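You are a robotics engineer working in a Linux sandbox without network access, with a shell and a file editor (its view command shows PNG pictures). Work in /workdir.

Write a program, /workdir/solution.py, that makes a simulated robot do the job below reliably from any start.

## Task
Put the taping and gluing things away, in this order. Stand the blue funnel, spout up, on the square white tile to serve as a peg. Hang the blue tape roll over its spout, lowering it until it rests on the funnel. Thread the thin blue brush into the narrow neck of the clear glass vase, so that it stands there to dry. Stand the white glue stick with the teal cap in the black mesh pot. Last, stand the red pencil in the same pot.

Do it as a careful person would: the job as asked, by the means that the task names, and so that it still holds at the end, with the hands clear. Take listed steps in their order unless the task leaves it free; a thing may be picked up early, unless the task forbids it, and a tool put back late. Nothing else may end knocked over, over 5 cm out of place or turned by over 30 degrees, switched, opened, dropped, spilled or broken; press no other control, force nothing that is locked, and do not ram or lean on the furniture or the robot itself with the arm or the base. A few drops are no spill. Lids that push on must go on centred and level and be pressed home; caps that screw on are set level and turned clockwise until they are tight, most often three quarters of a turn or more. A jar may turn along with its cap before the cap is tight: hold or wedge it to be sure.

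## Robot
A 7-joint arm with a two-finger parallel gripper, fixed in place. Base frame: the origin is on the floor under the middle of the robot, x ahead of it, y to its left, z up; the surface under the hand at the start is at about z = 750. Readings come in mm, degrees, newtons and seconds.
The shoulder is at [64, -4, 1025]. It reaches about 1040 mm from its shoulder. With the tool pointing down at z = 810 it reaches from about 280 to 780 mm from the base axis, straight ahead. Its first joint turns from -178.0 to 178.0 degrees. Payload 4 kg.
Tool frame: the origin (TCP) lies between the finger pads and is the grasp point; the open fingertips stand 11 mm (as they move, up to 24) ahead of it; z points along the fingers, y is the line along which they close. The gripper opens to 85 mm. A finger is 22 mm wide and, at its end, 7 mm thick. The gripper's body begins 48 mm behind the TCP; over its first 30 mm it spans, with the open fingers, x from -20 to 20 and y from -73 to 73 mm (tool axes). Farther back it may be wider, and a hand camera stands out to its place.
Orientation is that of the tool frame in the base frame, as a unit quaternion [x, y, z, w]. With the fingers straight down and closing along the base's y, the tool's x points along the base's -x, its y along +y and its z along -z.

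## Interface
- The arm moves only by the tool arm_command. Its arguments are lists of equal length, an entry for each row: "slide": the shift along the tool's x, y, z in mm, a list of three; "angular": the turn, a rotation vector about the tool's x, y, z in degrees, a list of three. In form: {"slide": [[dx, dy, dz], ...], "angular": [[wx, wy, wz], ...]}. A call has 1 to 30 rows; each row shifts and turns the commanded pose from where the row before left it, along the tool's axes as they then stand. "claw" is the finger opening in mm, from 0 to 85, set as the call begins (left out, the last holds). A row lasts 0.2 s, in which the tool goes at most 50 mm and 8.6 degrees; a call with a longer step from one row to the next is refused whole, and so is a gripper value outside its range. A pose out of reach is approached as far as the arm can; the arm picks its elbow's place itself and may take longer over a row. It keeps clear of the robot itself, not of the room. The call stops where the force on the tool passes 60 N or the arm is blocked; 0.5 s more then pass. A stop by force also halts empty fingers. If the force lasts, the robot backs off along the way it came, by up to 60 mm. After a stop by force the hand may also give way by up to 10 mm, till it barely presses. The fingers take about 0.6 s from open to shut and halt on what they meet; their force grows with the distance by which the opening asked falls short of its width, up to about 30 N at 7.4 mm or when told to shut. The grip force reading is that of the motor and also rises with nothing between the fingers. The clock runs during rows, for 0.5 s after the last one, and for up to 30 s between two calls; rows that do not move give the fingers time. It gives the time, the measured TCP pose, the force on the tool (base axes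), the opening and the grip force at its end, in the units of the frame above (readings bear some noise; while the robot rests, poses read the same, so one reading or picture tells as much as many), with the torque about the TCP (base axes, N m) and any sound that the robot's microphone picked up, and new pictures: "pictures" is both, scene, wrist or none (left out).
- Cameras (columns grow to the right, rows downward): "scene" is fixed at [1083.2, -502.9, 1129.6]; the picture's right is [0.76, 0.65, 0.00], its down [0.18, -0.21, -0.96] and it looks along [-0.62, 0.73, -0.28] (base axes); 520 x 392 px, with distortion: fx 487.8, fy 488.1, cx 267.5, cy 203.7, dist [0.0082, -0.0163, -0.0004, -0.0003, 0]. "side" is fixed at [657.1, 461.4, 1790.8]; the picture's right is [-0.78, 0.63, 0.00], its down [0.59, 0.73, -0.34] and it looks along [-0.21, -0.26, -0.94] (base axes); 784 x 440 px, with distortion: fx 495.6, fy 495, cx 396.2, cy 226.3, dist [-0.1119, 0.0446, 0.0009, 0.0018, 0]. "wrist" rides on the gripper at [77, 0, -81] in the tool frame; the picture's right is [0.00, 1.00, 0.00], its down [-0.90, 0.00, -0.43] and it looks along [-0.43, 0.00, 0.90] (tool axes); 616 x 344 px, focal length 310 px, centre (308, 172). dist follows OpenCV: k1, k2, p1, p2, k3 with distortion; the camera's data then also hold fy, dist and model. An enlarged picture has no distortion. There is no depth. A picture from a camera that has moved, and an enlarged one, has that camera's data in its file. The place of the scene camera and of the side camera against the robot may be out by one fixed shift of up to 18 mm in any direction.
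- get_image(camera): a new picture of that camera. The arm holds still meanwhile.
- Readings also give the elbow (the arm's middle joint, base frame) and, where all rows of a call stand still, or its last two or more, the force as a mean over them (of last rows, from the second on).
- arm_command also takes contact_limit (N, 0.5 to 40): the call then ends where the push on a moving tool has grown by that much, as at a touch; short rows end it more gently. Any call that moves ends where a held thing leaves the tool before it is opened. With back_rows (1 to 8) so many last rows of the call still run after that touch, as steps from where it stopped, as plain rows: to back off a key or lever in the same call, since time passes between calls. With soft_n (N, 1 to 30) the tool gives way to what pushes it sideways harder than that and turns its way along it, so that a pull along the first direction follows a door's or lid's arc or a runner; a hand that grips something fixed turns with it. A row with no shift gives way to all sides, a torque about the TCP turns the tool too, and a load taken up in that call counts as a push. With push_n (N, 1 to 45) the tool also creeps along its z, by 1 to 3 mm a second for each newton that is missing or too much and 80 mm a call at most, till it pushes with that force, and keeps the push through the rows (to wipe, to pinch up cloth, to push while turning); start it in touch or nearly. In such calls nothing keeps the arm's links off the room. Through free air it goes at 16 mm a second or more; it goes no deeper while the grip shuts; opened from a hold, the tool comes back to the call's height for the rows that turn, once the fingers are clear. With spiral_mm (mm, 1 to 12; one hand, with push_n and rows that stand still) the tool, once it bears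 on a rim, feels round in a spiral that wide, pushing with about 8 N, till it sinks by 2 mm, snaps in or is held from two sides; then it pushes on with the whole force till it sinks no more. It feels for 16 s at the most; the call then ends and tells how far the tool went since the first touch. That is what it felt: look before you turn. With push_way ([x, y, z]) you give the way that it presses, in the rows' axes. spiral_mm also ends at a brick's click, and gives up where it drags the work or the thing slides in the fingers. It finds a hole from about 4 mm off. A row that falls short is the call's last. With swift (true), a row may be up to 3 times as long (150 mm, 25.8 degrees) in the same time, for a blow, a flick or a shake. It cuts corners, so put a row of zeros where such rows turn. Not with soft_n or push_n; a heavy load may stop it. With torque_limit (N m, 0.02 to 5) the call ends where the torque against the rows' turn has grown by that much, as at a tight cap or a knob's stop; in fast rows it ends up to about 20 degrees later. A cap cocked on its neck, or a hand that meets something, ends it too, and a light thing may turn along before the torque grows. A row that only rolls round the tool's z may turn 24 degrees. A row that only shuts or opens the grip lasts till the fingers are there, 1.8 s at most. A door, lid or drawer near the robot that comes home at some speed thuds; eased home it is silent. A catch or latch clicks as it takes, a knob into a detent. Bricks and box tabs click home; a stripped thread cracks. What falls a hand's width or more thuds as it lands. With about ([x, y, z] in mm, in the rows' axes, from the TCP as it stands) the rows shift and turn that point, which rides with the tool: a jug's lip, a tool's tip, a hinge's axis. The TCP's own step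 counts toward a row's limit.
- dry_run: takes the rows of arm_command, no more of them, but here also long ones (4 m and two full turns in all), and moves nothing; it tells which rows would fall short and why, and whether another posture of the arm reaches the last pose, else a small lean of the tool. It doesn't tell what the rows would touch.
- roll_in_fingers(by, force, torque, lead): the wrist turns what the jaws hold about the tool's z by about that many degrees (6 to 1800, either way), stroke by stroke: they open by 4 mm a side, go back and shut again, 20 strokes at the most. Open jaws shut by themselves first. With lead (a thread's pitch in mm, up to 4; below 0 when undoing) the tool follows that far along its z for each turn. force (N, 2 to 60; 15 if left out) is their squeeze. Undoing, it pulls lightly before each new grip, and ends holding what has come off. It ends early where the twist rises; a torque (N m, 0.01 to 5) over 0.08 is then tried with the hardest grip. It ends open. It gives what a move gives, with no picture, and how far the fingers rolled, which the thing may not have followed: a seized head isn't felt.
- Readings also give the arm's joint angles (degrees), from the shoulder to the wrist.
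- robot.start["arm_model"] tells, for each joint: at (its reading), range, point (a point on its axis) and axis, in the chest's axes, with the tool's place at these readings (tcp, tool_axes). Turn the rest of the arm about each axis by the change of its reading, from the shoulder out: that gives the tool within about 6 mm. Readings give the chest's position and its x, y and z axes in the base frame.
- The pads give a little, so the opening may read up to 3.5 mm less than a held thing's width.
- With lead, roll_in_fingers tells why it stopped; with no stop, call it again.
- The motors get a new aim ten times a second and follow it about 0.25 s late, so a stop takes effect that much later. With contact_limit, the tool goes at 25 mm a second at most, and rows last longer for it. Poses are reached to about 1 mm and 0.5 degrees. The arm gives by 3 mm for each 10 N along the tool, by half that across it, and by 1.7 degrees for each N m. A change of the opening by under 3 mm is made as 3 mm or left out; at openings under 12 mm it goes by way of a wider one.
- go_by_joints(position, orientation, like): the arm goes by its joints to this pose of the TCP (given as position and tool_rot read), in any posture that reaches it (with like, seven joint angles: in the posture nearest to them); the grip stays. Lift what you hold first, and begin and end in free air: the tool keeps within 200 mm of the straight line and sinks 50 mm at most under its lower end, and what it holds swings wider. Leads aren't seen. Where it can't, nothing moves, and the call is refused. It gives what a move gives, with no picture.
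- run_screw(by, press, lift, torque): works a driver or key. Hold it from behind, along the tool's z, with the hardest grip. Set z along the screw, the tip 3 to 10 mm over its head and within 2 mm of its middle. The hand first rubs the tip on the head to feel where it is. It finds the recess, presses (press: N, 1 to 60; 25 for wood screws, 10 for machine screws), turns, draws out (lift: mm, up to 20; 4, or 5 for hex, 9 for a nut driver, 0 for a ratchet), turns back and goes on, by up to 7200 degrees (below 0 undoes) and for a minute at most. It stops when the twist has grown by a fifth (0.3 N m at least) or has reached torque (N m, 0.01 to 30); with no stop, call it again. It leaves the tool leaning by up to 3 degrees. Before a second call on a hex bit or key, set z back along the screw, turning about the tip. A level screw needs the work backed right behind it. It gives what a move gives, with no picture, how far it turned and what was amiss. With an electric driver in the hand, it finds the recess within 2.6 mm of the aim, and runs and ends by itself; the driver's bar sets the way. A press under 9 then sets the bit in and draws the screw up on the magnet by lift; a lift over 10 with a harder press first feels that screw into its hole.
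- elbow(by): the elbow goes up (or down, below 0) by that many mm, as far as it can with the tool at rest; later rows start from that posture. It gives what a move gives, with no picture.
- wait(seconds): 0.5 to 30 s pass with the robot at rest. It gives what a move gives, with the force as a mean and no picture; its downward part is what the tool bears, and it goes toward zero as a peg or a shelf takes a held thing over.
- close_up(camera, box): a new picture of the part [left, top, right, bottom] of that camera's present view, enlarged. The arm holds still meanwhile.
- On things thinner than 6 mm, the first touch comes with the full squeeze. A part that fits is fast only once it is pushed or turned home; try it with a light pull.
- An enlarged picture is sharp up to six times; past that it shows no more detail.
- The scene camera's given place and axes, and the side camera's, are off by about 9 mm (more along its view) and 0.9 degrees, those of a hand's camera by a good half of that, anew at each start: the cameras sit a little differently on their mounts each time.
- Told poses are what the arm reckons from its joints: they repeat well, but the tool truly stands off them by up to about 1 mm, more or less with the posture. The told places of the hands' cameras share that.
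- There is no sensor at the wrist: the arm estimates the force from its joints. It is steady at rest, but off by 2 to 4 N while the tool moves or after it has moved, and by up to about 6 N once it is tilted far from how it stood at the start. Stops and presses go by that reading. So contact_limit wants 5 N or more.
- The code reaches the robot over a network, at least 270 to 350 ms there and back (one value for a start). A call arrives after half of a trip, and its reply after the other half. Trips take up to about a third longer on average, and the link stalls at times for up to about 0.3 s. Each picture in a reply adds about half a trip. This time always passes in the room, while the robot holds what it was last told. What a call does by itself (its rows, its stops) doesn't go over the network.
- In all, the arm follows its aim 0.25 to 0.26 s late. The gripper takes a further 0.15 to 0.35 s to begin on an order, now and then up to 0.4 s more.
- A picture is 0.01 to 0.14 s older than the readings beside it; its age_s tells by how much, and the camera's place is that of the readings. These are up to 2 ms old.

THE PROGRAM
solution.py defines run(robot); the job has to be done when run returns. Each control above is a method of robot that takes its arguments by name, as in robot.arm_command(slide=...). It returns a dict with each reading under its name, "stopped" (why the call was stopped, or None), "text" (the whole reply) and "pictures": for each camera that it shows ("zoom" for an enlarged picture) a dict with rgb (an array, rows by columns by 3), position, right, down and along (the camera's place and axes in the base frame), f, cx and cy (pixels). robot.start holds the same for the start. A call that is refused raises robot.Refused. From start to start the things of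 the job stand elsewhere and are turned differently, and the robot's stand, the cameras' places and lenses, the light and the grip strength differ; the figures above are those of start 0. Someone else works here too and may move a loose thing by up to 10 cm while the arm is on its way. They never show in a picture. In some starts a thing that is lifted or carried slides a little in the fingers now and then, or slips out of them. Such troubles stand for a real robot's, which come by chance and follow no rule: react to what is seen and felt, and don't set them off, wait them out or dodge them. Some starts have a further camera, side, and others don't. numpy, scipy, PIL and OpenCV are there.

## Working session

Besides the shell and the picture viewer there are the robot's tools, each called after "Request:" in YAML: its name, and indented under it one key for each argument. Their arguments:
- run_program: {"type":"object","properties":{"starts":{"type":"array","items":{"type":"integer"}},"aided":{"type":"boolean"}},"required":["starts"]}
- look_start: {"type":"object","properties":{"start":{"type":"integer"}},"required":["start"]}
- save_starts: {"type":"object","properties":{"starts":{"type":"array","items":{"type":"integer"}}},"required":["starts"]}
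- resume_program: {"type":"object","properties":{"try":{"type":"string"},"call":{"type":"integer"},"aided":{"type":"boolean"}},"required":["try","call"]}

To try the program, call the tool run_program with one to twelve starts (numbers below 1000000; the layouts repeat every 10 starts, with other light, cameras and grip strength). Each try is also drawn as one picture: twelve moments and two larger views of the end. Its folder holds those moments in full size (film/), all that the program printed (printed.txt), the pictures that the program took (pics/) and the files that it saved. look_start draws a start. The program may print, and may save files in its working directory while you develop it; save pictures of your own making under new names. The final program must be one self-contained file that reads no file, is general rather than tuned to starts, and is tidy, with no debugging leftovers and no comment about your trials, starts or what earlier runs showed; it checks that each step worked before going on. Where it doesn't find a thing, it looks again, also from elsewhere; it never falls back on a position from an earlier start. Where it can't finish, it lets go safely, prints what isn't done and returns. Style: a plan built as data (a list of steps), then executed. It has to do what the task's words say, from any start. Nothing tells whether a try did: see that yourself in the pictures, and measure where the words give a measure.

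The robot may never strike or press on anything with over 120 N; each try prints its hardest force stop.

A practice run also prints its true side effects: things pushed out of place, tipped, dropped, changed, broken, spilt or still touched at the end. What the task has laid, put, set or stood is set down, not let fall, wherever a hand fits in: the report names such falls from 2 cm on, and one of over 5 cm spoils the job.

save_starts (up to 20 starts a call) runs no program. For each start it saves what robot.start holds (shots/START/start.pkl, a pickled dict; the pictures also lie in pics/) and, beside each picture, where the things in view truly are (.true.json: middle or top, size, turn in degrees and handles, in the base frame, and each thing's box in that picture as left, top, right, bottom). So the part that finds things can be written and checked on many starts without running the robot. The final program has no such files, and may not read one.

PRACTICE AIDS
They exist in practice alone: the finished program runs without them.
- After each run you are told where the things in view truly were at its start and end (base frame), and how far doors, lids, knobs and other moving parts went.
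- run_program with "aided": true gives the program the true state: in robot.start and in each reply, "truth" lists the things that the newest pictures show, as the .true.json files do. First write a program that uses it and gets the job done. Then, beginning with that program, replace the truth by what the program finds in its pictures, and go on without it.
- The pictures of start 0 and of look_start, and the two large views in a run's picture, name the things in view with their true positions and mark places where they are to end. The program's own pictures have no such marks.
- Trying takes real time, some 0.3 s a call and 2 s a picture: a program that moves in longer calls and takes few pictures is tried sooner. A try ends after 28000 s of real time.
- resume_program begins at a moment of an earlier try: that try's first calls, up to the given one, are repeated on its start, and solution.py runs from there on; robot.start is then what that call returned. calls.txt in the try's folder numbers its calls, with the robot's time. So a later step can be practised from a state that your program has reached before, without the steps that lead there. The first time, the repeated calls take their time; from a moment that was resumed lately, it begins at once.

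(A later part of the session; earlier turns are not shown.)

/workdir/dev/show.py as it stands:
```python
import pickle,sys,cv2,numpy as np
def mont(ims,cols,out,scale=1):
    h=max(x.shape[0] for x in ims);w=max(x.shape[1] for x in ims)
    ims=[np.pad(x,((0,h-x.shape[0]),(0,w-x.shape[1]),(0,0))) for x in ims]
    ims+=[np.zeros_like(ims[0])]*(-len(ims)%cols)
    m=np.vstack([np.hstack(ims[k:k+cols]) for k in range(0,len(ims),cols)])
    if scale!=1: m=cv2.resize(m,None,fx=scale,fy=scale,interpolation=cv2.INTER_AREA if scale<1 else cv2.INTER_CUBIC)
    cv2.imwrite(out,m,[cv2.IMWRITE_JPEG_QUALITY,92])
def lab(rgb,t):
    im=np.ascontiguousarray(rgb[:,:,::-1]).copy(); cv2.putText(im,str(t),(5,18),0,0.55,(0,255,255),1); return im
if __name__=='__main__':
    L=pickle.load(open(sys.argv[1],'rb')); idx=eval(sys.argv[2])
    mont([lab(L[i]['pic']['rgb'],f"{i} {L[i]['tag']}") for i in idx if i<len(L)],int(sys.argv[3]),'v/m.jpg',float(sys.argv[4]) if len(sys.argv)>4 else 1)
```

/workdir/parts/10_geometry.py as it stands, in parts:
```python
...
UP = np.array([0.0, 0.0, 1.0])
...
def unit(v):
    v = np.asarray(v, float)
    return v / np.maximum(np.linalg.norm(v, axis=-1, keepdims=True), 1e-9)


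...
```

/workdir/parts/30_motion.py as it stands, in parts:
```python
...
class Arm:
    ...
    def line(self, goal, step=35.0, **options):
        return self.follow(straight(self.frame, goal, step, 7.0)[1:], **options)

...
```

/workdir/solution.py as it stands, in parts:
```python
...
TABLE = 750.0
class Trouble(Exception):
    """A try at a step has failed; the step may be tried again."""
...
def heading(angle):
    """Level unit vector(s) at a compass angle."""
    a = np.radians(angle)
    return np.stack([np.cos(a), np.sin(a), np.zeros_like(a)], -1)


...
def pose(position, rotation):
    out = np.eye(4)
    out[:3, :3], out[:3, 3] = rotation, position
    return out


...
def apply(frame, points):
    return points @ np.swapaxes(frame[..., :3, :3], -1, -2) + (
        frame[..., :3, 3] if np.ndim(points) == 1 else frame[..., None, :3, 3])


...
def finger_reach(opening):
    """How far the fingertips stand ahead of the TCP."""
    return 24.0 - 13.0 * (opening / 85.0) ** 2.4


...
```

Request:
run_program:
  starts: [0,1,3,4,5,6,7,8,9,10,13,16]
  aided: true

```text
start 0: the program ran to its end; ended at 66 s after 35 calls; force stops 0; side effects: none; picture: runs/005_start0/film.png
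truly, at the start (base frame, mm): funnel middle [381.0, 562.0, 812.0], turned -136.0 degrees; ceramic tile top [283.0, 396.0, 758.0], turned -45.0 degrees; masking tape middle [385.0, 191.0, 762.0], turned 20.0 degrees; glue brush middle [786.0, 9.0, 755.0], turned -105.0 degrees; bud vase middle [589.0, 200.0, 825.0], turned 64.0 degrees; glue stick middle [444.0, 103.0, 798.0], turned -77.0 degrees; pen pot middle [749.0, -190.0, 799.0], turned 47.0 degrees; pencil middle [590.0, 34.0, 754.0], turned 6.0 degrees; ceramic tile middle [283.0, 396.0, 754.0], turned -45.0 degrees
truly, at the end (base frame, mm): funnel middle [381.0, 562.0, 812.0], turned -136.0 degrees; ceramic tile top [283.0, 396.0, 758.0], turned -45.0 degrees; masking tape middle [385.0, 191.0, 762.0], turned 20.0 degrees; glue brush middle [786.0, 9.0, 755.0], turned -105.0 degrees; bud vase middle [589.0, 200.0, 825.0], turned 64.0 degrees; glue stick middle [444.0, 103.0, 798.0], turned -77.0 degrees; pen pot middle [749.0, -190.0, 799.0], turned 47.0 degrees; pencil middle [590.0, 34.0, 754.0], turned 6.0 degrees; petal tray middle [919.0, -283.0, 759.0], turned -45.0 degrees; lighter trigger middle [1051.0, -97.0, 760.0], slid to -0.0 (shut 0.0, open 8.0); long lighter middle [1035.0, -93.0, 760.0], turned -45.0 degrees; small ball iron middle [849.0, 185.0, 763.0], turned -40.0 degrees
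truly, parts that move: lighter trigger slides from 0 (shut) to 8 (open) mm: -0 at the start, -0 to -0 on the way, -0 at the end

start 1: the program ran to its end; ended at 68 s after 35 calls; force stops 0; side effects: none; picture: runs/005_start1/film.png
truly, at the start (base frame, mm): funnel middle [365.0, 644.0, 812.0], turned -49.0 degrees; ceramic tile top [247.0, 502.0, 758.0], turned -45.0 degrees; masking tape middle [375.0, 307.0, 762.0], turned -176.0 degrees; glue brush middle [704.0, 51.0, 755.0], turned 56.0 degrees; bud vase middle [536.0, 334.0, 825.0], turned 31.0 degrees; glue stick middle [527.0, 135.0, 798.0], turned -136.0 degrees; pen pot middle [841.0, 2.0, 799.0], turned -41.0 degrees; pencil middle [655.0, 161.0, 754.0], turned 169.0 degrees
truly, at the end (base frame, mm): funnel middle [365.0, 644.0, 812.0], turned -49.0 degrees; ceramic tile top [247.0, 502.0, 758.0], turned -45.0 degrees; masking tape middle [375.0, 307.0, 762.0], turned -176.0 degrees; glue brush middle [704.0, 51.0, 755.0], turned 56.0 degrees; bud vase middle [536.0, 334.0, 825.0], turned 31.0 degrees; glue stick middle [527.0, 135.0, 798.0], turned -136.0 degrees; pen pot middle [841.0, 2.0, 799.0], turned -41.0 degrees; pencil middle [655.0, 161.0, 754.0], turned 169.0 degrees; lighter trigger middle [1016.0, 9.0, 760.0], slid to -0.0 (shut 0.0, open 8.0); petal tray middle [884.0, -176.0, 759.0], turned -45.0 degrees; long lighter middle [999.0, 13.0, 760.0], turned -45.0 degrees; small ball iron middle [814.0, 291.0, 763.0], turned -40.0 degrees; silk petal middle [828.0, 367.0, 757.0], its own corners [[804.0, 363.0, 758.0], [820.0, 342.0, 757.0], [853.0, 366.0, 757.0], [820.0, 398.0, 760.0]], 100% lying open; water bowl middle [1143.0, -132.0, 778.0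], turned -45.0 degrees; silk petal middle [779.0, 377.0, 759.0], its own corners [[754.0, 380.0, 757.0], [777.0, 350.0, 757.0], [804.0, 386.0, 761.0], [777.0, 401.0, 757.0]], 100% lying open; silk petal middle [775.0, 379.0, 756.0], its own corners [[748.0, 381.0, 756.0], [776.0, 349.0, 756.0], [804.0, 380.0, 757.0], [777.0, 406.0, 756.0]], 100% lying open
truly, parts that move: lighter trigger slides from 0 (shut) to 8 (open) mm: -0 at the start, -0 to -0 on the way, -0 at the end

start 3: the program ran to its end; ended at 74 s after 38 calls; force stops 0; side effects: none; picture: runs/005_start3/film.png
truly, at the start (base frame, mm): funnel middle [541.0, 523.0, 812.0], turned 148.0 degrees; ceramic tile top [318.0, 431.0, 758.0], turned -45.0 degrees; masking tape middle [443.0, 256.0, 762.0], turned -43.0 degrees; glue brush middle [746.0, 217.0, 755.0], turned -48.0 degrees; bud vase middle [546.0, 193.0, 825.0], turned -144.0 degrees; glue stick middle [500.0, 371.0, 798.0], turned -3.0 degrees; pen pot middle [736.0, -140.0, 799.0], turned -134.0 degrees; pencil middle [625.0, 82.0, 754.0], turned 6.0 degrees; ceramic tile middle [318.0, 431.0, 754.0], turned -45.0 degrees
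truly, at the end (base frame, mm): funnel middle [541.0, 523.0, 812.0], turned 148.0 degrees; ceramic tile top [318.0, 431.0, 758.0], turned -45.0 degrees; masking tape middle [443.0, 256.0, 762.0], turned -43.0 degrees; glue brush middle [746.0, 217.0, 755.0], turned -48.0 degrees; bud vase middle [546.0, 193.0, 825.0], turned -144.0 degrees; glue stick middle [500.0, 371.0, 798.0], turned -3.0 degrees; pen pot middle [736.0, -140.0, 799.0], turned -134.0 degrees; pencil middle [625.0, 82.0, 754.0], turned 6.0 degrees; petal tray middle [955.0, -247.0, 759.0], turned -45.0 degrees; small ball iron middle [885.0, 220.0, 763.0], turned -40.0 degrees; long lighter middle [1070.0, -57.0, 760.0], turned -45.0 degrees

start 4: the program ran to its end; ended at 70 s after 34 calls; force stops 0; side effects: none; picture: runs/005_start4/film.png
truly, at the start (base frame, mm): funnel middle [411.0, 521.0, 812.0], turned -109.0 degrees; ceramic tile top [247.0, 361.0, 758.0], turned -45.0 degrees; masking tape middle [322.0, 178.0, 762.0], turned 42.0 degrees; glue brush middle [725.0, 8.0, 755.0], turned 145.0 degrees; bud vase middle [602.0, 157.0, 825.0], turned 179.0 degrees; glue stick middle [363.0, 91.0, 798.0], turned 129.0 degrees; pen pot middle [530.0, -26.0, 799.0], turned -7.0 degrees; pencil middle [680.0, -77.0, 754.0], turned 171.0 degrees
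truly, at the end (base frame, mm): funnel middle [411.0, 521.0, 812.0], turned -109.0 degrees; ceramic tile top [247.0, 361.0, 758.0], turned -45.0 degrees; masking tape middle [322.0, 178.0, 762.0], turned 42.0 degrees; glue brush middle [725.0, 8.0, 755.0], turned 145.0 degrees; bud vase middle [602.0, 157.0, 825.0], turned 179.0 degrees; glue stick middle [363.0, 91.0, 798.0], turned 129.0 degrees; pen pot middle [530.0, -26.0, 799.0], turned -7.0 degrees; pencil middle [680.0, -77.0, 754.0], turned 171.0 degrees; brooch plate middle [582.0, 250.0, 751.0], turned -45.0 degrees; dish of fabric glue middle [522.0, 310.0, 756.0], turned -45.0 degrees; small ball iron middle [814.0, 150.0, 763.0], turned -40.0 degrees; silk petal middle [779.0, 236.0, 759.0], its own corners [[754.0, 238.0, 757.0], [777.0, 208.0, 757.0], [804.0, 245.0, 761.0], [777.0, 259.0, 757.0]], 100% lying open; silk petal middle [775.0, 237.0, 756.0], its own corners [[748.0, 240.0, 756.0], [776.0, 207.0, 756.0], [804.0, 238.0, 757.0], [777.0, 264.0, 756.0]], 100% lying open; silk petal middle [738.0, 301.0, 756.0], its own corners [[711.0, 307.0, 757.0], [739.0, 274.0, 757.0], [772.0, 313.0, 756.0], [736.0, 328.0, 756.0]], 100% lying open; silk petal middle [805.0, 246.0, 756.0], its own corners [[780.0, 244.0, 756.0], [803.0, 219.0, 756.0], [826.0, 242.0, 757.0], [812.0, 276.0, 757.0]], 100% lying open; black petal pattern middle [582.0, 366.0, 750.0], its own corners [[555.0, 365.0, 750.0], [585.0, 336.0, 750.0], [610.0, 361.0, 750.0], [581.0, 397.0, 750.0]], 100% lying open
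truly, parts that move: lighter trigger slides from 0 (shut) to 8 (open) mm: -0 at the start, -0 to -0 on the way, -0 at the end

start 5: the program ran to its end; ended at 79 s after 37 calls; force stops 0; side effects: none; picture: runs/005_start5/film.png
truly, at the start (base frame, mm): funnel middle [439.0, 495.0, 812.0], turned 115.0 degrees; ceramic tile top [247.0, 361.0, 758.0], turned -45.0 degrees; masking tape middle [332.0, 156.0, 762.0], turned -158.0 degrees; glue brush middle [590.0, 103.0, 755.0], turned 142.0 degrees; bud vase middle [472.0, 236.0, 825.0], turned -41.0 degrees; glue stick middle [489.0, 23.0, 798.0], turned 174.0 degrees; pen pot middle [723.0, -226.0, 799.0], turned -78.0 degrees; pencil middle [652.0, -143.0, 754.0], turned 64.0 degrees
truly, at the end (base frame, mm): funnel middle [439.0, 495.0, 812.0], turned 115.0 degrees; ceramic tile top [247.0, 361.0, 758.0], turned -45.0 degrees; masking tape middle [332.0, 156.0, 762.0], turned -158.0 degrees; glue brush middle [590.0, 103.0, 755.0], turned 142.0 degrees; bud vase middle [472.0, 236.0, 825.0], turned -41.0 degrees; glue stick middle [489.0, 23.0, 798.0], turned 174.0 degrees; pen pot middle [723.0, -226.0, 799.0], turned -78.0 degrees; pencil middle [652.0, -143.0, 754.0], turned 64.0 degrees; petal tray middle [884.0, -318.0, 759.0], turned -45.0 degrees; lighter trigger middle [1016.0, -132.0, 760.0], slid to -0.0 (shut 0.0, open 8.0); long lighter middle [999.0, -128.0, 760.0], turned -45.0 degrees; small ball iron middle [814.0, 150.0, 763.0], turned -40.0 degrees
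truly, parts that move: lighter trigger slides from 0 (shut) to 8 (open) mm: -0 at the start, -0 to -0 on the way, -0 at the end

start 6: the program ran to its end; ended at 85 s after 42 calls; force stops 0; side effects: none; picture: runs/005_start6/film.png
truly, at the start (base frame, mm): funnel middle [366.0, 609.0, 812.0], turned 61.0 degrees; ceramic tile top [212.0, 467.0, 758.0], turned -45.0 degrees; masking tape middle [392.0, 357.0, 762.0], turned 39.0 degrees; glue brush middle [661.0, 265.0, 755.0], turned 122.0 degrees; bud vase middle [557.0, 232.0, 825.0], turned 90.0 degrees; glue stick middle [324.0, 177.0, 798.0], turned 6.0 degrees; pen pot middle [651.0, -65.0, 799.0], turned -77.0 degrees; pencil middle [484.0, 52.0, 754.0], turned 146.0 degrees
truly, at the end (base frame, mm): funnel middle [366.0, 609.0, 812.0], turned 61.0 degrees; ceramic tile top [212.0, 467.0, 758.0], turned -45.0 degrees; masking tape middle [392.0, 357.0, 762.0], turned 39.0 degrees; glue brush middle [661.0, 265.0, 755.0], turned 122.0 degrees; bud vase middle [557.0, 232.0, 825.0], turned 90.0 degrees; glue stick middle [324.0, 177.0, 798.0], turned 6.0 degrees; pen pot middle [651.0, -65.0, 799.0], turned -77.0 degrees; pencil middle [484.0, 52.0, 754.0], turned 146.0 degrees; petal tray middle [849.0, -212.0, 759.0], turned -45.0 degrees; small ball iron middle [779.0, 255.0, 763.0], turned -40.0 degrees; long lighter middle [964.0, -23.0, 760.0], turned -45.0 degrees
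truly, parts that move: lighter trigger slides from 0 (shut) to 8 (open) mm: -0 at the start, -0 to -0 on the way, -0 at the end

start 7: the program ran to its end; ended at 76 s after 40 calls; force stops 0; side effects: none; picture: runs/005_start7/film.png
truly, at the start (base frame, mm): funnel middle [471.0, 442.0, 812.0], turned -149.0 degrees; ceramic tile top [247.0, 361.0, 758.0], turned -45.0 degrees; masking tape middle [415.0, 69.0, 762.0], turned 153.0 degrees; glue brush middle [810.0, 27.0, 755.0], turned 160.0 degrees; bud vase middle [606.0, 96.0, 825.0], turned -131.0 degrees; glue stick middle [542.0, 40.0, 798.0], turned -111.0 degrees; pen pot middle [656.0, -104.0, 799.0], turned 178.0 degrees; pencil middle [583.0, -44.0, 754.0], turned -135.0 degrees
truly, at the end (base frame, mm): funnel middle [471.0, 442.0, 812.0], turned -149.0 degrees; ceramic tile top [247.0, 361.0, 758.0], turned -45.0 degrees; masking tape middle [415.0, 69.0, 762.0], turned 153.0 degrees; glue brush middle [810.0, 27.0, 755.0], turned 160.0 degrees; bud vase middle [606.0, 96.0, 825.0], turned -131.0 degrees; glue stick middle [542.0, 40.0, 798.0], turned -111.0 degrees; pen pot middle [656.0, -104.0, 799.0], turned 178.0 degrees; pencil middle [583.0, -44.0, 754.0], turned -135.0 degrees; small ball iron middle [814.0, 150.0, 763.0], turned -40.0 degrees; brooch plate middle [582.0, 250.0, 751.0], turned -45.0 degrees; silk petal middle [779.0, 236.0, 759.0], its own corners [[754.0, 238.0, 757.0], [777.0, 208.0, 757.0], [804.0, 245.0, 761.0], [777.0, 259.0, 757.0]], 100% lying open; silk petal middle [775.0, 237.0, 756.0], its own corners [[748.0, 240.0, 756.0], [776.0, 207.0, 756.0], [804.0, 238.0, 757.0], [777.0, 264.0, 756.0]], 100% lying open; petal tray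 middle [884.0, -318.0, 759.0], turned -45.0 degrees; silk petal middle [828.0, 226.0, 757.0], its own corners [[804.0, 221.0, 758.0], [820.0, 201.0, 757.0], [853.0, 224.0, 757.0], [820.0, 257.0, 760.0]], 100% lying open; silk petal middle [805.0, 246.0, 756.0], its own corners [[780.0, 244.0, 756.0], [803.0, 219.0, 756.0], [826.0, 242.0, 757.0], [812.0, 276.0, 757.0]], 100% lying open; silk petal middle [738.0, 301.0, 756.0], its own corners [[711.0, 307.0, 757.0], [739.0, 274.0, 757.0], [772.0, 313.0, 756.0], [736.0, 328.0, 756.0]], 100% lying open

start 8: the program ran to its end; ended at 72 s after 37 calls; force stops 0; side effects: none; picture: runs/005_start8/film.png
truly, at the start (base frame, mm): funnel middle [455.0, 550.0, 812.0], turned 37.0 degrees; ceramic tile top [247.0, 431.0, 758.0], turned -45.0 degrees; masking tape middle [402.0, 287.0, 762.0], turned 128.0 degrees; glue brush middle [772.0, 95.0, 755.0], turned -59.0 degrees; bud vase middle [572.0, 196.0, 825.0], turned -23.0 degrees; glue stick middle [657.0, 104.0, 798.0], turned 116.0 degrees; pen pot middle [704.0, -70.0, 799.0], turned -28.0 degrees; pencil middle [489.0, 234.0, 754.0], turned -136.0 degrees; ceramic tile middle [247.0, 431.0, 754.0], turned -45.0 degrees
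truly, at the end (base frame, mm): funnel middle [455.0, 550.0, 812.0], turned 37.0 degrees; ceramic tile top [247.0, 431.0, 758.0], turned -45.0 degrees; masking tape middle [402.0, 287.0, 762.0], turned 128.0 degrees; glue brush middle [772.0, 95.0, 755.0], turned -59.0 degrees; bud vase middle [572.0, 196.0, 825.0], turned -23.0 degrees; glue stick middle [657.0, 104.0, 798.0], turned 116.0 degrees; pen pot middle [704.0, -70.0, 799.0], turned -28.0 degrees; pencil middle [489.0, 234.0, 754.0], turned -136.0 degrees; petal tray middle [884.0, -247.0, 759.0], turned -45.0 degrees; small ball iron middle [814.0, 220.0, 763.0], turned -40.0 degrees; lighter trigger middle [1016.0, -61.0, 760.0], slid to -0.0 (shut 0.0, open 8.0); long lighter middle [999.0, -58.0, 760.0], turned -45.0 degrees; silk petal middle [779.0, 307.0, 759.0], its own corners [[754.0, 309.0, 757.0], [777.0, 279.0, 757.0], [804.0, 316.0, 761.0], [777.0, 330.0, 757.0]], 100% lying open; silk petal middle [775.0, 308.0, 756.0], its own corners [[748.0, 311.0, 756.0], [776.0, 278.0, 756.0], [804.0, 309.0, 757.0], [777.0, 335.0, 756.0]], 100% lying open; silk petal middle [828.0, 296.0, 757.0], its own corners [[804.0, 292.0, 758.0], [820.0, 271.0, 757.0], [853.0, 295.0, 757.0], [820.0, 328.0, 760.0]], 100% lying open; silk petal middle [805.0, 317.0, 756.0], its own corners [[780.0, 315.0, 756.0], [803.0, 290.0, 756.0], [826.0, 313.0, 757.0], [812.0, 347.0, 757.0]], 100% lying open
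truly, parts that move: lighter trigger slides from 0 (shut) to 8 (open) mm: -0 at the start, -0 to -0 on the way, -0 at the end

start 9: the program ran to its end; ended at 71 s after 35 calls; force stops 0; side effects: none; picture: runs/005_start9/film.png
truly, at the start (base frame, mm): funnel middle [452.0, 577.0, 812.0], turned 46.0 degrees; ceramic tile top [283.0, 467.0, 758.0], turned -45.0 degrees; masking tape middle [364.0, 267.0, 762.0], turned 23.0 degrees; glue brush middle [812.0, 154.0, 755.0], turned -74.0 degrees; bud vase middle [694.0, 275.0, 825.0], turned -153.0 degrees; glue stick middle [627.0, 130.0, 798.0], turned 26.0 degrees; pen pot middle [800.0, -7.0, 799.0], turned 52.0 degrees; pencil middle [602.0, 21.0, 754.0], turned 118.0 degrees; ceramic tile middle [283.0, 467.0, 754.0], turned -45.0 degrees
truly, at the end (base frame, mm): funnel middle [452.0, 577.0, 812.0], turned 46.0 degrees; ceramic tile top [283.0, 467.0, 758.0], turned -45.0 degrees; masking tape middle [364.0, 267.0, 762.0], turned 23.0 degrees; glue brush middle [812.0, 154.0, 755.0], turned -74.0 degrees; bud vase middle [694.0, 275.0, 825.0], turned -153.0 degrees; glue stick middle [627.0, 130.0, 798.0], turned 26.0 degrees; pen pot middle [800.0, -7.0, 799.0], turned 52.0 degrees; pencil middle [602.0, 21.0, 754.0], turned 118.0 degrees; small ball iron middle [849.0, 256.0, 763.0], turned -40.0 degrees; petal tray middle [919.0, -212.0, 759.0], turned -45.0 degrees; long lighter middle [1035.0, -22.0, 760.0], turned -45.0 degrees; silk petal middle [815.0, 342.0, 759.0], its own corners [[789.0, 344.0, 757.0], [812.0, 314.0, 757.0], [839.0, 351.0, 761.0], [813.0, 365.0, 757.0]], 100% lying open; silk petal middle [864.0, 332.0, 757.0], its own corners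 [[840.0, 327.0, 758.0], [855.0, 307.0, 757.0], [889.0, 331.0, 757.0], [855.0, 363.0, 760.0]], 100% lying open; silk petal middle [810.0, 343.0, 756.0], its own corners [[784.0, 346.0, 756.0], [812.0, 314.0, 756.0], [839.0, 344.0, 757.0], [813.0, 370.0, 756.0]], 100% lying open; silk petal middle [840.0, 352.0, 756.0], its own corners [[816.0, 351.0, 756.0], [838.0, 326.0, 756.0], [861.0, 348.0, 757.0], [847.0, 382.0, 757.0]], 100% lying open; spirit burner middle [952.0, 353.0, 776.0], turned -25.0 degrees

start 10: the program ran to its end; ended at 67 s after 35 calls; force stops 0; side effects: none; picture: runs/005_start10/film.png
truly, at the start (base frame, mm): funnel middle [381.0, 562.0, 812.0], turned -136.0 degrees; ceramic tile top [283.0, 396.0, 758.0], turned -45.0 degrees; masking tape middle [385.0, 191.0, 762.0], turned 20.0 degrees; glue brush middle [786.0, 10.0, 755.0], turned -105.0 degrees; bud vase middle [589.0, 200.0, 825.0], turned 64.0 degrees; glue stick middle [444.0, 103.0, 798.0], turned -77.0 degrees; pen pot middle [749.0, -190.0, 799.0], turned 47.0 degrees; pencil middle [590.0, 34.0, 754.0], turned 6.0 degrees; dish of fabric glue middle [557.0, 345.0, 756.0], turned -45.0 degrees; brooch plate middle [617.0, 285.0, 751.0], turned -45.0 degrees; ceramic tile middle [283.0, 396.0, 754.0], turned -45.0 degrees
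truly, at the end (base frame, mm): funnel middle [381.0, 562.0, 812.0], turned -136.0 degrees; ceramic tile top [283.0, 396.0, 758.0], turned -45.0 degrees; masking tape middle [385.0, 191.0, 762.0], turned 20.0 degrees; glue brush middle [786.0, 10.0, 755.0], turned -105.0 degrees; bud vase middle [589.0, 200.0, 825.0], turned 64.0 degrees; glue stick middle [444.0, 103.0, 798.0], turned -77.0 degrees; pen pot middle [749.0, -190.0, 799.0], turned 47.0 degrees; pencil middle [590.0, 34.0, 754.0], turned 6.0 degrees; petal tray middle [919.0, -282.0, 759.0], turned -45.0 degrees; lighter trigger middle [1051.0, -97.0, 760.0], slid to -0.0 (shut 0.0, open 8.0); long lighter middle [1035.0, -93.0, 760.0], turned -45.0 degrees; small ball iron middle [849.0, 185.0, 763.0], turned -40.0 degrees
truly, parts that move: lighter trigger slides from 0 (shut) to 8 (open) mm: -0 at the start, -0 to -0 on the way, -0 at the end

start 13: the program ran to its end; ended at 71 s after 36 calls; force stops 0; side effects: none; picture: runs/005_start13/film.png
truly, at the start (base frame, mm): funnel middle [541.0, 523.0, 812.0], turned 148.0 degrees; ceramic tile top [318.0, 431.0, 758.0], turned -45.0 degrees; masking tape middle [443.0, 256.0, 762.0], turned -43.0 degrees; glue brush middle [746.0, 217.0, 755.0], turned -48.0 degrees; bud vase middle [546.0, 193.0, 825.0], turned -144.0 degrees; glue stick middle [500.0, 371.0, 798.0], turned -3.0 degrees; pen pot middle [736.0, -140.0, 799.0], turned -134.0 degrees; pencil middle [625.0, 82.0, 754.0], turned 6.0 degrees; ceramic tile middle [318.0, 431.0, 754.0], turned -45.0 degrees
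truly, at the end (base frame, mm): funnel middle [541.0, 523.0, 812.0], turned 148.0 degrees; ceramic tile top [318.0, 431.0, 758.0], turned -45.0 degrees; masking tape middle [443.0, 256.0, 762.0], turned -43.0 degrees; glue brush middle [746.0, 217.0, 755.0], turned -48.0 degrees; bud vase middle [546.0, 193.0, 825.0], turned -144.0 degrees; glue stick middle [500.0, 371.0, 798.0], turned -3.0 degrees; pen pot middle [736.0, -140.0, 799.0], turned -134.0 degrees; pencil middle [625.0, 82.0, 754.0], turned 6.0 degrees; petal tray middle [955.0, -247.0, 759.0], turned -45.0 degrees; small ball iron middle [885.0, 220.0, 763.0], turned -40.0 degrees; long lighter middle [1070.0, -57.0, 760.0], turned -45.0 degrees

start 16: the program ran to its end; ended at 85 s after 42 calls; force stops 0; side effects: none; picture: runs/005_start16/film.png
truly, at the start (base frame, mm): funnel middle [366.0, 609.0, 812.0], turned 61.0 degrees; ceramic tile top [212.0, 467.0, 758.0], turned -45.0 degrees; masking tape middle [392.0, 357.0, 762.0], turned 39.0 degrees; glue brush middle [661.0, 265.0, 755.0], turned 122.0 degrees; bud vase middle [557.0, 232.0, 825.0], turned 90.0 degrees; glue stick middle [324.0, 177.0, 798.0], turned 6.0 degrees; pen pot middle [651.0, -65.0, 799.0], turned -77.0 degrees; pencil middle [484.0, 53.0, 754.0], turned 146.0 degrees
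truly, at the end (base frame, mm): funnel middle [366.0, 609.0, 812.0], turned 61.0 degrees; ceramic tile top [212.0, 467.0, 758.0], turned -45.0 degrees; masking tape middle [392.0, 357.0, 762.0], turned 39.0 degrees; glue brush middle [661.0, 265.0, 755.0], turned 122.0 degrees; bud vase middle [557.0, 232.0, 825.0], turned 90.0 degrees; glue stick middle [324.0, 177.0, 798.0], turned 6.0 degrees; pen pot middle [651.0, -65.0, 799.0], turned -77.0 degrees; pencil middle [484.0, 53.0, 754.0], turned 146.0 degrees; petal tray middle [849.0, -212.0, 759.0], turned -45.0 degrees; small ball iron middle [778.0, 256.0, 763.0], turned -40.0 degrees; long lighter middle [964.0, -22.0, 760.0], turned -45.0 degrees
```

View /workdir/v/m.jpg

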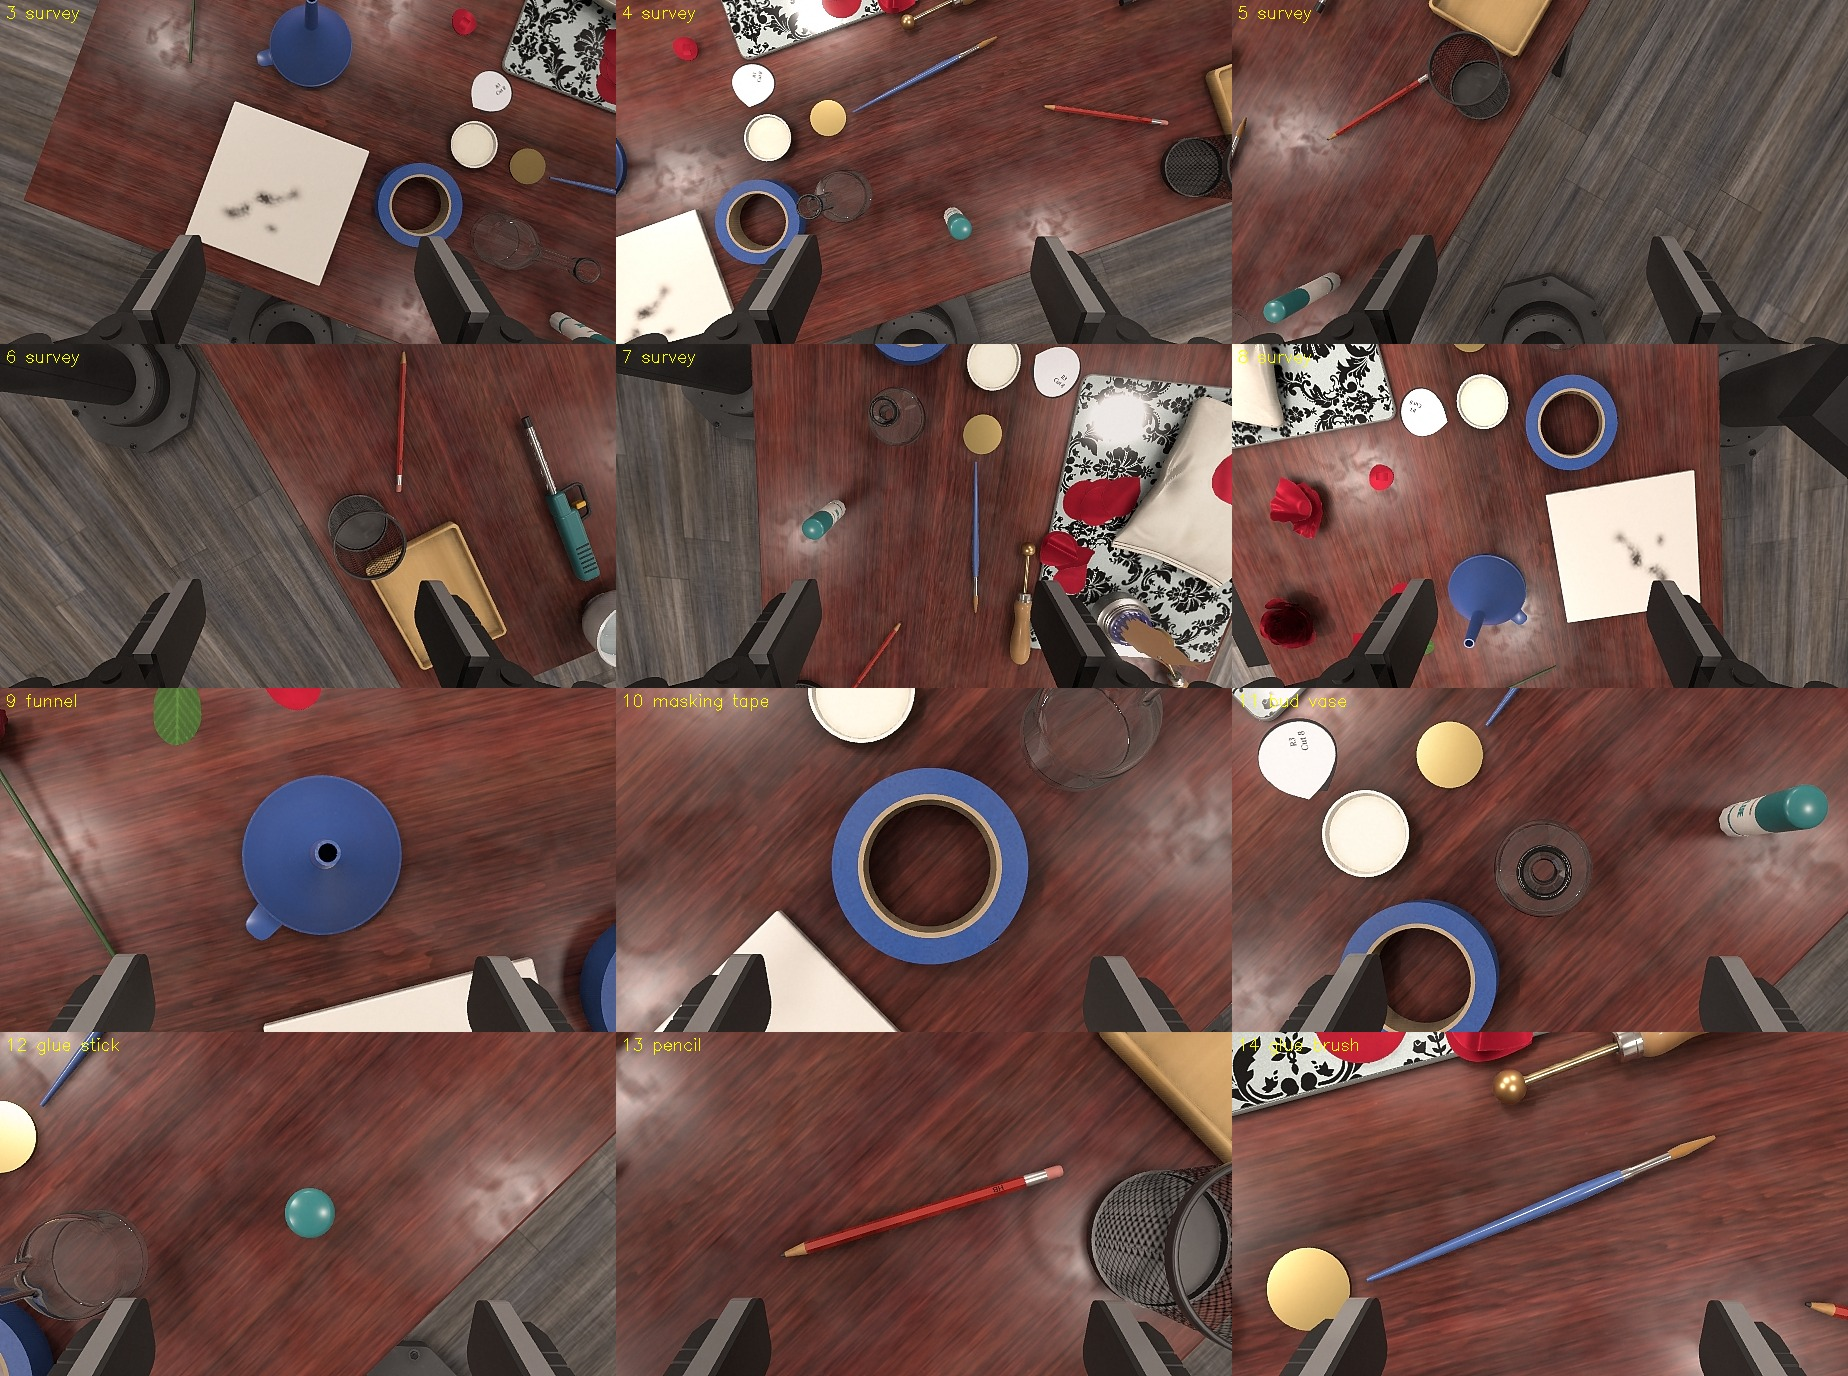

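```bash
cd /workdir
cat > parts/40_view.py <<'EOF'
# ---------------------------------------------------------------- pictures

LENS = pose([77, 0, -81], np.array([[0, 1, 0], [-0.9027, 0, -0.4304], [-0.4304, 0, 0.9027]]).T)


def hand_boxes(opening):
    """Corners of boxes, in the tool frame, that cover the fingers and their links."""
    half, tip = opening / 2, finger_reach(opening)
    spans = [(13, half - 1, half + 15, tip - 40, tip + 2), (16, half - 1, half + 36, tip - 60, tip - 36),
             (22, 0, 76, -62, tip - 56)]
    return [np.array(list(product((-x, x), (side * y0, side * y1), (z0, z1))), float)
            for x, y0, y1, z0, z1 in spans for side in (-1, 1)]


class View:
    """An undistorted picture with its camera."""

    def __init__(self, picture, tool=None, opening=None):
        self.rgb, self.f = picture["rgb"], picture["f"]
        self.centre = np.array([picture["cx"], picture["cy"]]) - 0.5
        self.told = pose(picture["position"], np.array([picture[k] for k in ("right", "down", "along")]).T)
        self.tool, self.opening = tool, opening
        self.correct(np.eye(4))

    def correct(self, error):
        """Set the camera's pose to the told one, corrected by `error` (in the camera's axes)."""
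        self.camera = self.told @ error
        self.position = self.camera[:3, 3]
        self.free = np.ones(self.rgb.shape[:2], np.uint8)
        if self.tool is not None:
            for box in hand_boxes(self.opening):
                corners = np.clip(self.project(apply(self.tool, box)), -9999, 9999)
                cv2.fillConvexPoly(self.free, cv2.convexHull(corners.astype(np.int32)), 0)
        self.free[:2] = self.free[-2:] = self.free[:, :2] = self.free[:, -2:] = 0

    def project(self, points):
        local = (points - self.position) @ self.camera[:3, :3]
        return self.centre + self.f * local[..., :2] / np.maximum(local[..., 2:], 1.0)

    def rays(self, pixels):
        """Lines of sight in the camera's axes."""
        flat = (pixels - self.centre) / self.f
        return np.concatenate([flat, np.ones_like(flat[..., :1])], -1)


def on_plane(camera, rays, height):
    rays = rays @ camera[:3, :3].T
    return camera[:3, 3] + rays * ((height - camera[2, 3]) / rays[..., 2:])


def small_pose(x):
    return pose(x[:3], Rotation.from_rotvec(x[3:6], degrees=True).as_matrix())


def calibrate_hand_camera(views):
    """The hand camera's mounting error, from marks on the table top that show in several views."""
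    sift, marks = cv2.SIFT_create(2500, contrastThreshold=0.012, enable_precise_upscale=True), []
    for view in views:
        smooth = cv2.GaussianBlur(view.rgb, (0, 0), 3).astype(np.float32)
        wood = (smooth[..., 0] > 1.15 * smooth[..., 2]) & (view.free > 0)
        grey = cv2.createCLAHE(3.0, (8, 4)).apply(view.rgb[..., 0].copy())
        keys, looks = sift.detectAndCompute(grey, wood.astype(np.uint8))
        if len(keys) > 10:
            rays = view.rays(np.array([k.pt for k in keys]))
            marks.append((view, rays, looks, on_plane(view.told, rays, TABLE)))
    pairs = []
    for i, (view_a, rays_a, looks_a, at_a) in enumerate(marks):
        for view_b, rays_b, looks_b, at_b in marks[:i]:
            near = np.linalg.norm(at_a[:, None] - at_b, axis=-1) < 45
            found = cv2.BFMatcher().knnMatch(looks_a, looks_b, 2, near.astype(np.uint8))
            good = [m[0] for m in found if len(m) == 2 and m[0].distance < 0.65 * m[1].distance]
            if good:
                pairs.append((view_a.told, rays_a[[m.queryIdx for m in good]],
                              view_b.told, rays_b[[m.trainIdx for m in good]]))
    if not pairs:
        raise Trouble("the pictures have no marks in common")

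    def misses(x):
        error = small_pose(x)
        gaps = [(on_plane(a @ error, ra, TABLE) - on_plane(b @ error, rb, TABLE))[:, :2].ravel()
                for a, ra, b, rb in pairs]
        return np.concatenate([*gaps, x / [8, 8, 8, 1, 1, 1]])

    x = np.zeros(6)
    for scale in (6.0, 2.0, 0.8):
        x = least_squares(misses, x, loss="cauchy", f_scale=scale).x
    print(np.round(x,2),len(misses(x))//2,np.round(np.percentile(np.abs(misses(x)),[25,50,75]),2))
    return small_pose(x)


EOF
cat > dev/common.py <<'EOF'
import pickle,glob,time,sys,os
sys.path.insert(0,'/workdir/dev')
exec(''.join(open(f).read() for f in sorted(glob.glob('/workdir/parts/*.py'))))
from show import mont,lab
np.set_printoptions(precision=2,suppress=True,linewidth=170)
LOGS=sorted(glob.glob('/workdir/runs/00[45]_*/log.pkl'),key=lambda s:int(s.split('start')[1].split('/')[0]))
NAMES={'funnel':'funnel','masking tape':'tape','bud vase':'vase','glue stick':'glue','pencil':'pencil','glue brush':'brush','pen pot':'pot','ceramic tile':'tile'}
def load(f):
    L=pickle.load(open(f,'rb'))
    T={}
    for t in L[0]['truth']:
        if t['name'] in NAMES and ('centre' in t or 'top' in t): T.setdefault(NAMES[t['name']],t)
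    for e in L:
        if e['tag']!='start': e['view']=View(e['pic'],e['frame'],e['w'])
    return L,T
def foot(n,t):
    c=np.array(t.get('centre',t.get('top')),float)
    if n=='funnel': c=c-heading(t['yaw'])*10
    if n in('brush','pencil'): return c
    c[2]=750; return c
EOF
cat > dev/c1.py <<'EOF'
exec(open('/workdir/dev/common.py').read())
for f in LOGS:
    L,T=load(f); t=time.time()
    V=[e['view'] for e in L if e['tag']=='survey']
    E=calibrate_hand_camera(V)
    E2=calibrate_hand_camera([e['view'] for e in L if e['tag']!='start'])
    print(f.split('/')[-2],time.time()-t)
    pickle.dump(E,open(f.replace('log.pkl','E.pkl').replace('runs/','v/').replace('/E.pkl','_E.pkl'),'wb'))
EOF
python3 dev/c1.py
```

```text
[-5.27  1.19 -5.33 -0.14  0.34  0.18] 1188 [0.2  0.46 0.87]
[-5.35  1.62 -5.25 -0.09  0.35  0.18] 3795 [0.19 0.44 0.91]
005_start0 9.57679033279419
[ 0.55  1.66  1.44  0.21  0.33 -0.13] 1195 [0.22 0.5  0.98]
[ 0.62  1.38  1.45  0.18  0.32 -0.14] 3772 [0.23 0.52 1.21]
005_start1 14.923648118972778
[-0.67 -2.06 -7.03  0.42 -0.14 -0.5 ] 1041 [0.23 0.49 0.95]
[-1.28 -1.51 -6.92  0.48 -0.08 -0.48] 3695 [0.22 0.5  1.1 ]
004_start2 14.619811296463013
[-0.53  4.02 -2.16 -0.4  -0.05 -0.04] 739 [0.32 0.75 1.53]
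[-0.8   4.07 -2.29 -0.4  -0.03 -0.02] 2368 [0.36 0.82 2.  ]
005_start3 10.844751358032227
[ 1.15 -0.35  8.82  0.06 -0.81 -0.1 ] 1403 [0.24 0.54 1.13]
[ 0.57 -1.46  8.88 -0.07 -0.76 -0.08] 4082 [0.24 0.55 1.19]
005_start4 10.917088747024536
[-0.66 -3.35  4.62 -0.02 -0.48  0.17] 623 [0.43 0.97 2.19]
[-0.66 -3.16  4.59  0.   -0.49  0.17] 1881 [0.42 1.01 3.18]
005_start5 10.232104539871216
[ 2.55  1.33 -2.01  0.52 -0.07  0.12] 925 [0.33 0.73 1.41]
[ 2.8   1.84 -2.01  0.58 -0.1   0.09] 3025 [0.32 0.72 1.59]
005_start6 9.653743982315063
[-3.46 -2.06 -5.22  0.03  0.49 -0.35] 1278 [0.25 0.59 1.23]
[-3.81 -2.2  -5.21  0.01  0.52 -0.33] 4323 [0.25 0.55 1.25]
005_start7 14.046890497207642
[-0.87 -3.05 -4.7   0.12  0.03  0.1 ] 1121 [0.3  0.69 1.37]
[-0.89 -2.32 -4.76  0.2   0.04  0.1 ] 3963 [0.27 0.62 1.27]
005_start8 12.57424783706665
[ 3.05 -0.53 -1.91  0.47 -0.34  0.16] 985 [0.3  0.69 1.3 ]
[ 2.95 -0.15 -1.93  0.52 -0.32  0.17] 3111 [0.28 0.63 1.48]
005_start9 12.248247623443604
[-6.47 -0.24 -7.95 -0.11  0.35 -0.32] 1166 [0.25 0.57 1.09]
[-6.71 -0.68 -8.03 -0.16  0.37 -0.33] 3721 [0.24 0.53 1.12]
005_start10 11.595708847045898
[-1.96  0.19  6.29  0.29 -0.2   0.21] 1082 [0.29 0.62 1.15]
[-2.   -0.18  6.36  0.25 -0.19  0.22] 3446 [0.28 0.63 1.38]
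005_start13 8.450320720672607
[-3.68 -3.6   0.12 -0.02 -0.56 -0.23] 834 [0.35 0.84 1.91]
[-3.52 -3.57  0.1  -0.02 -0.58 -0.24] 2572 [0.34 0.87 2.49]
005_start16 10.979444026947021
```

```bash
cd /workdir && sed -i '/print(np.round(x,2),len(misses/d' parts/40_view.py && cat > dev/p1.py <<'EOF'
exec(open('/workdir/dev/common.py').read())
def rect(view,o,eu,ev,us,vs,s,grid=10):
    u=np.arange(*us,1/s);v=np.arange(*vs,1/s)[::-1]
    U,V=np.meshgrid(u,v); uv=view.project(o+U[...,None]*eu+V[...,None]*ev).astype(np.float32)
    im=cv2.remap(view.rgb,uv[...,0],uv[...,1],cv2.INTER_CUBIC); im=(255*(im/255.)**0.7).astype(np.uint8)
    g=im.copy()
    for a in range(-300,300,grid):
        x=int(round((a-us[0])*s)); y=int(round((vs[1]-a)*s))-1
        cv2.line(g,(x,0),(x,5000),(255,255,0) if a%50==0 else (90,200,90),1); cv2.line(g,(0,y),(5000,y),(255,255,0) if a%50==0 else (90,200,90),1)
    return (0.65*im+0.35*g).astype(np.uint8)[:,:,::-1].copy()
if __name__=='__main__':
    L,T=load(LOGS[2]); E=pickle.load(open('v/004_start2_E.pkl','rb'))
    ims=[]
    for e in L:
        if e['tag'] in('pencil','glue brush'):
            e['view'].correct(E); t=T[NAMES[e['tag']]]; d=heading(t['yaw'])
            ims.append(rect(e['view'],np.array(t['centre']),d,np.cross(UP,d),(-120,120),(-12,12),6))
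    L=pickle.load(open('runs/002_start1/log.pkl','rb')); _,T=load(LOGS[1])
    row=[]
    for e,w,sh in ((L[0],60,(0,0)),(L[1],42,(0,0)),(L[3],18,(0,0))):
        v=View(e['pic']); n=NAMES[e['tag']]; o=foot(n,T[n]); eu=unit(np.cross(o-v.position,UP))
        off={'funnel':(0,0),'vase':(0,0),'glue':(0,0)}[n]
        row.append(rect(v,o+eu*(10)+UP*(-1),eu,UP,(-w,w),(-15,165),6))
    ims.append(np.hstack(row))
    cv2.imwrite('v/m.jpg',np.vstack(ims))
EOF
python3 dev/p1.py
```

```text
(no output)
```

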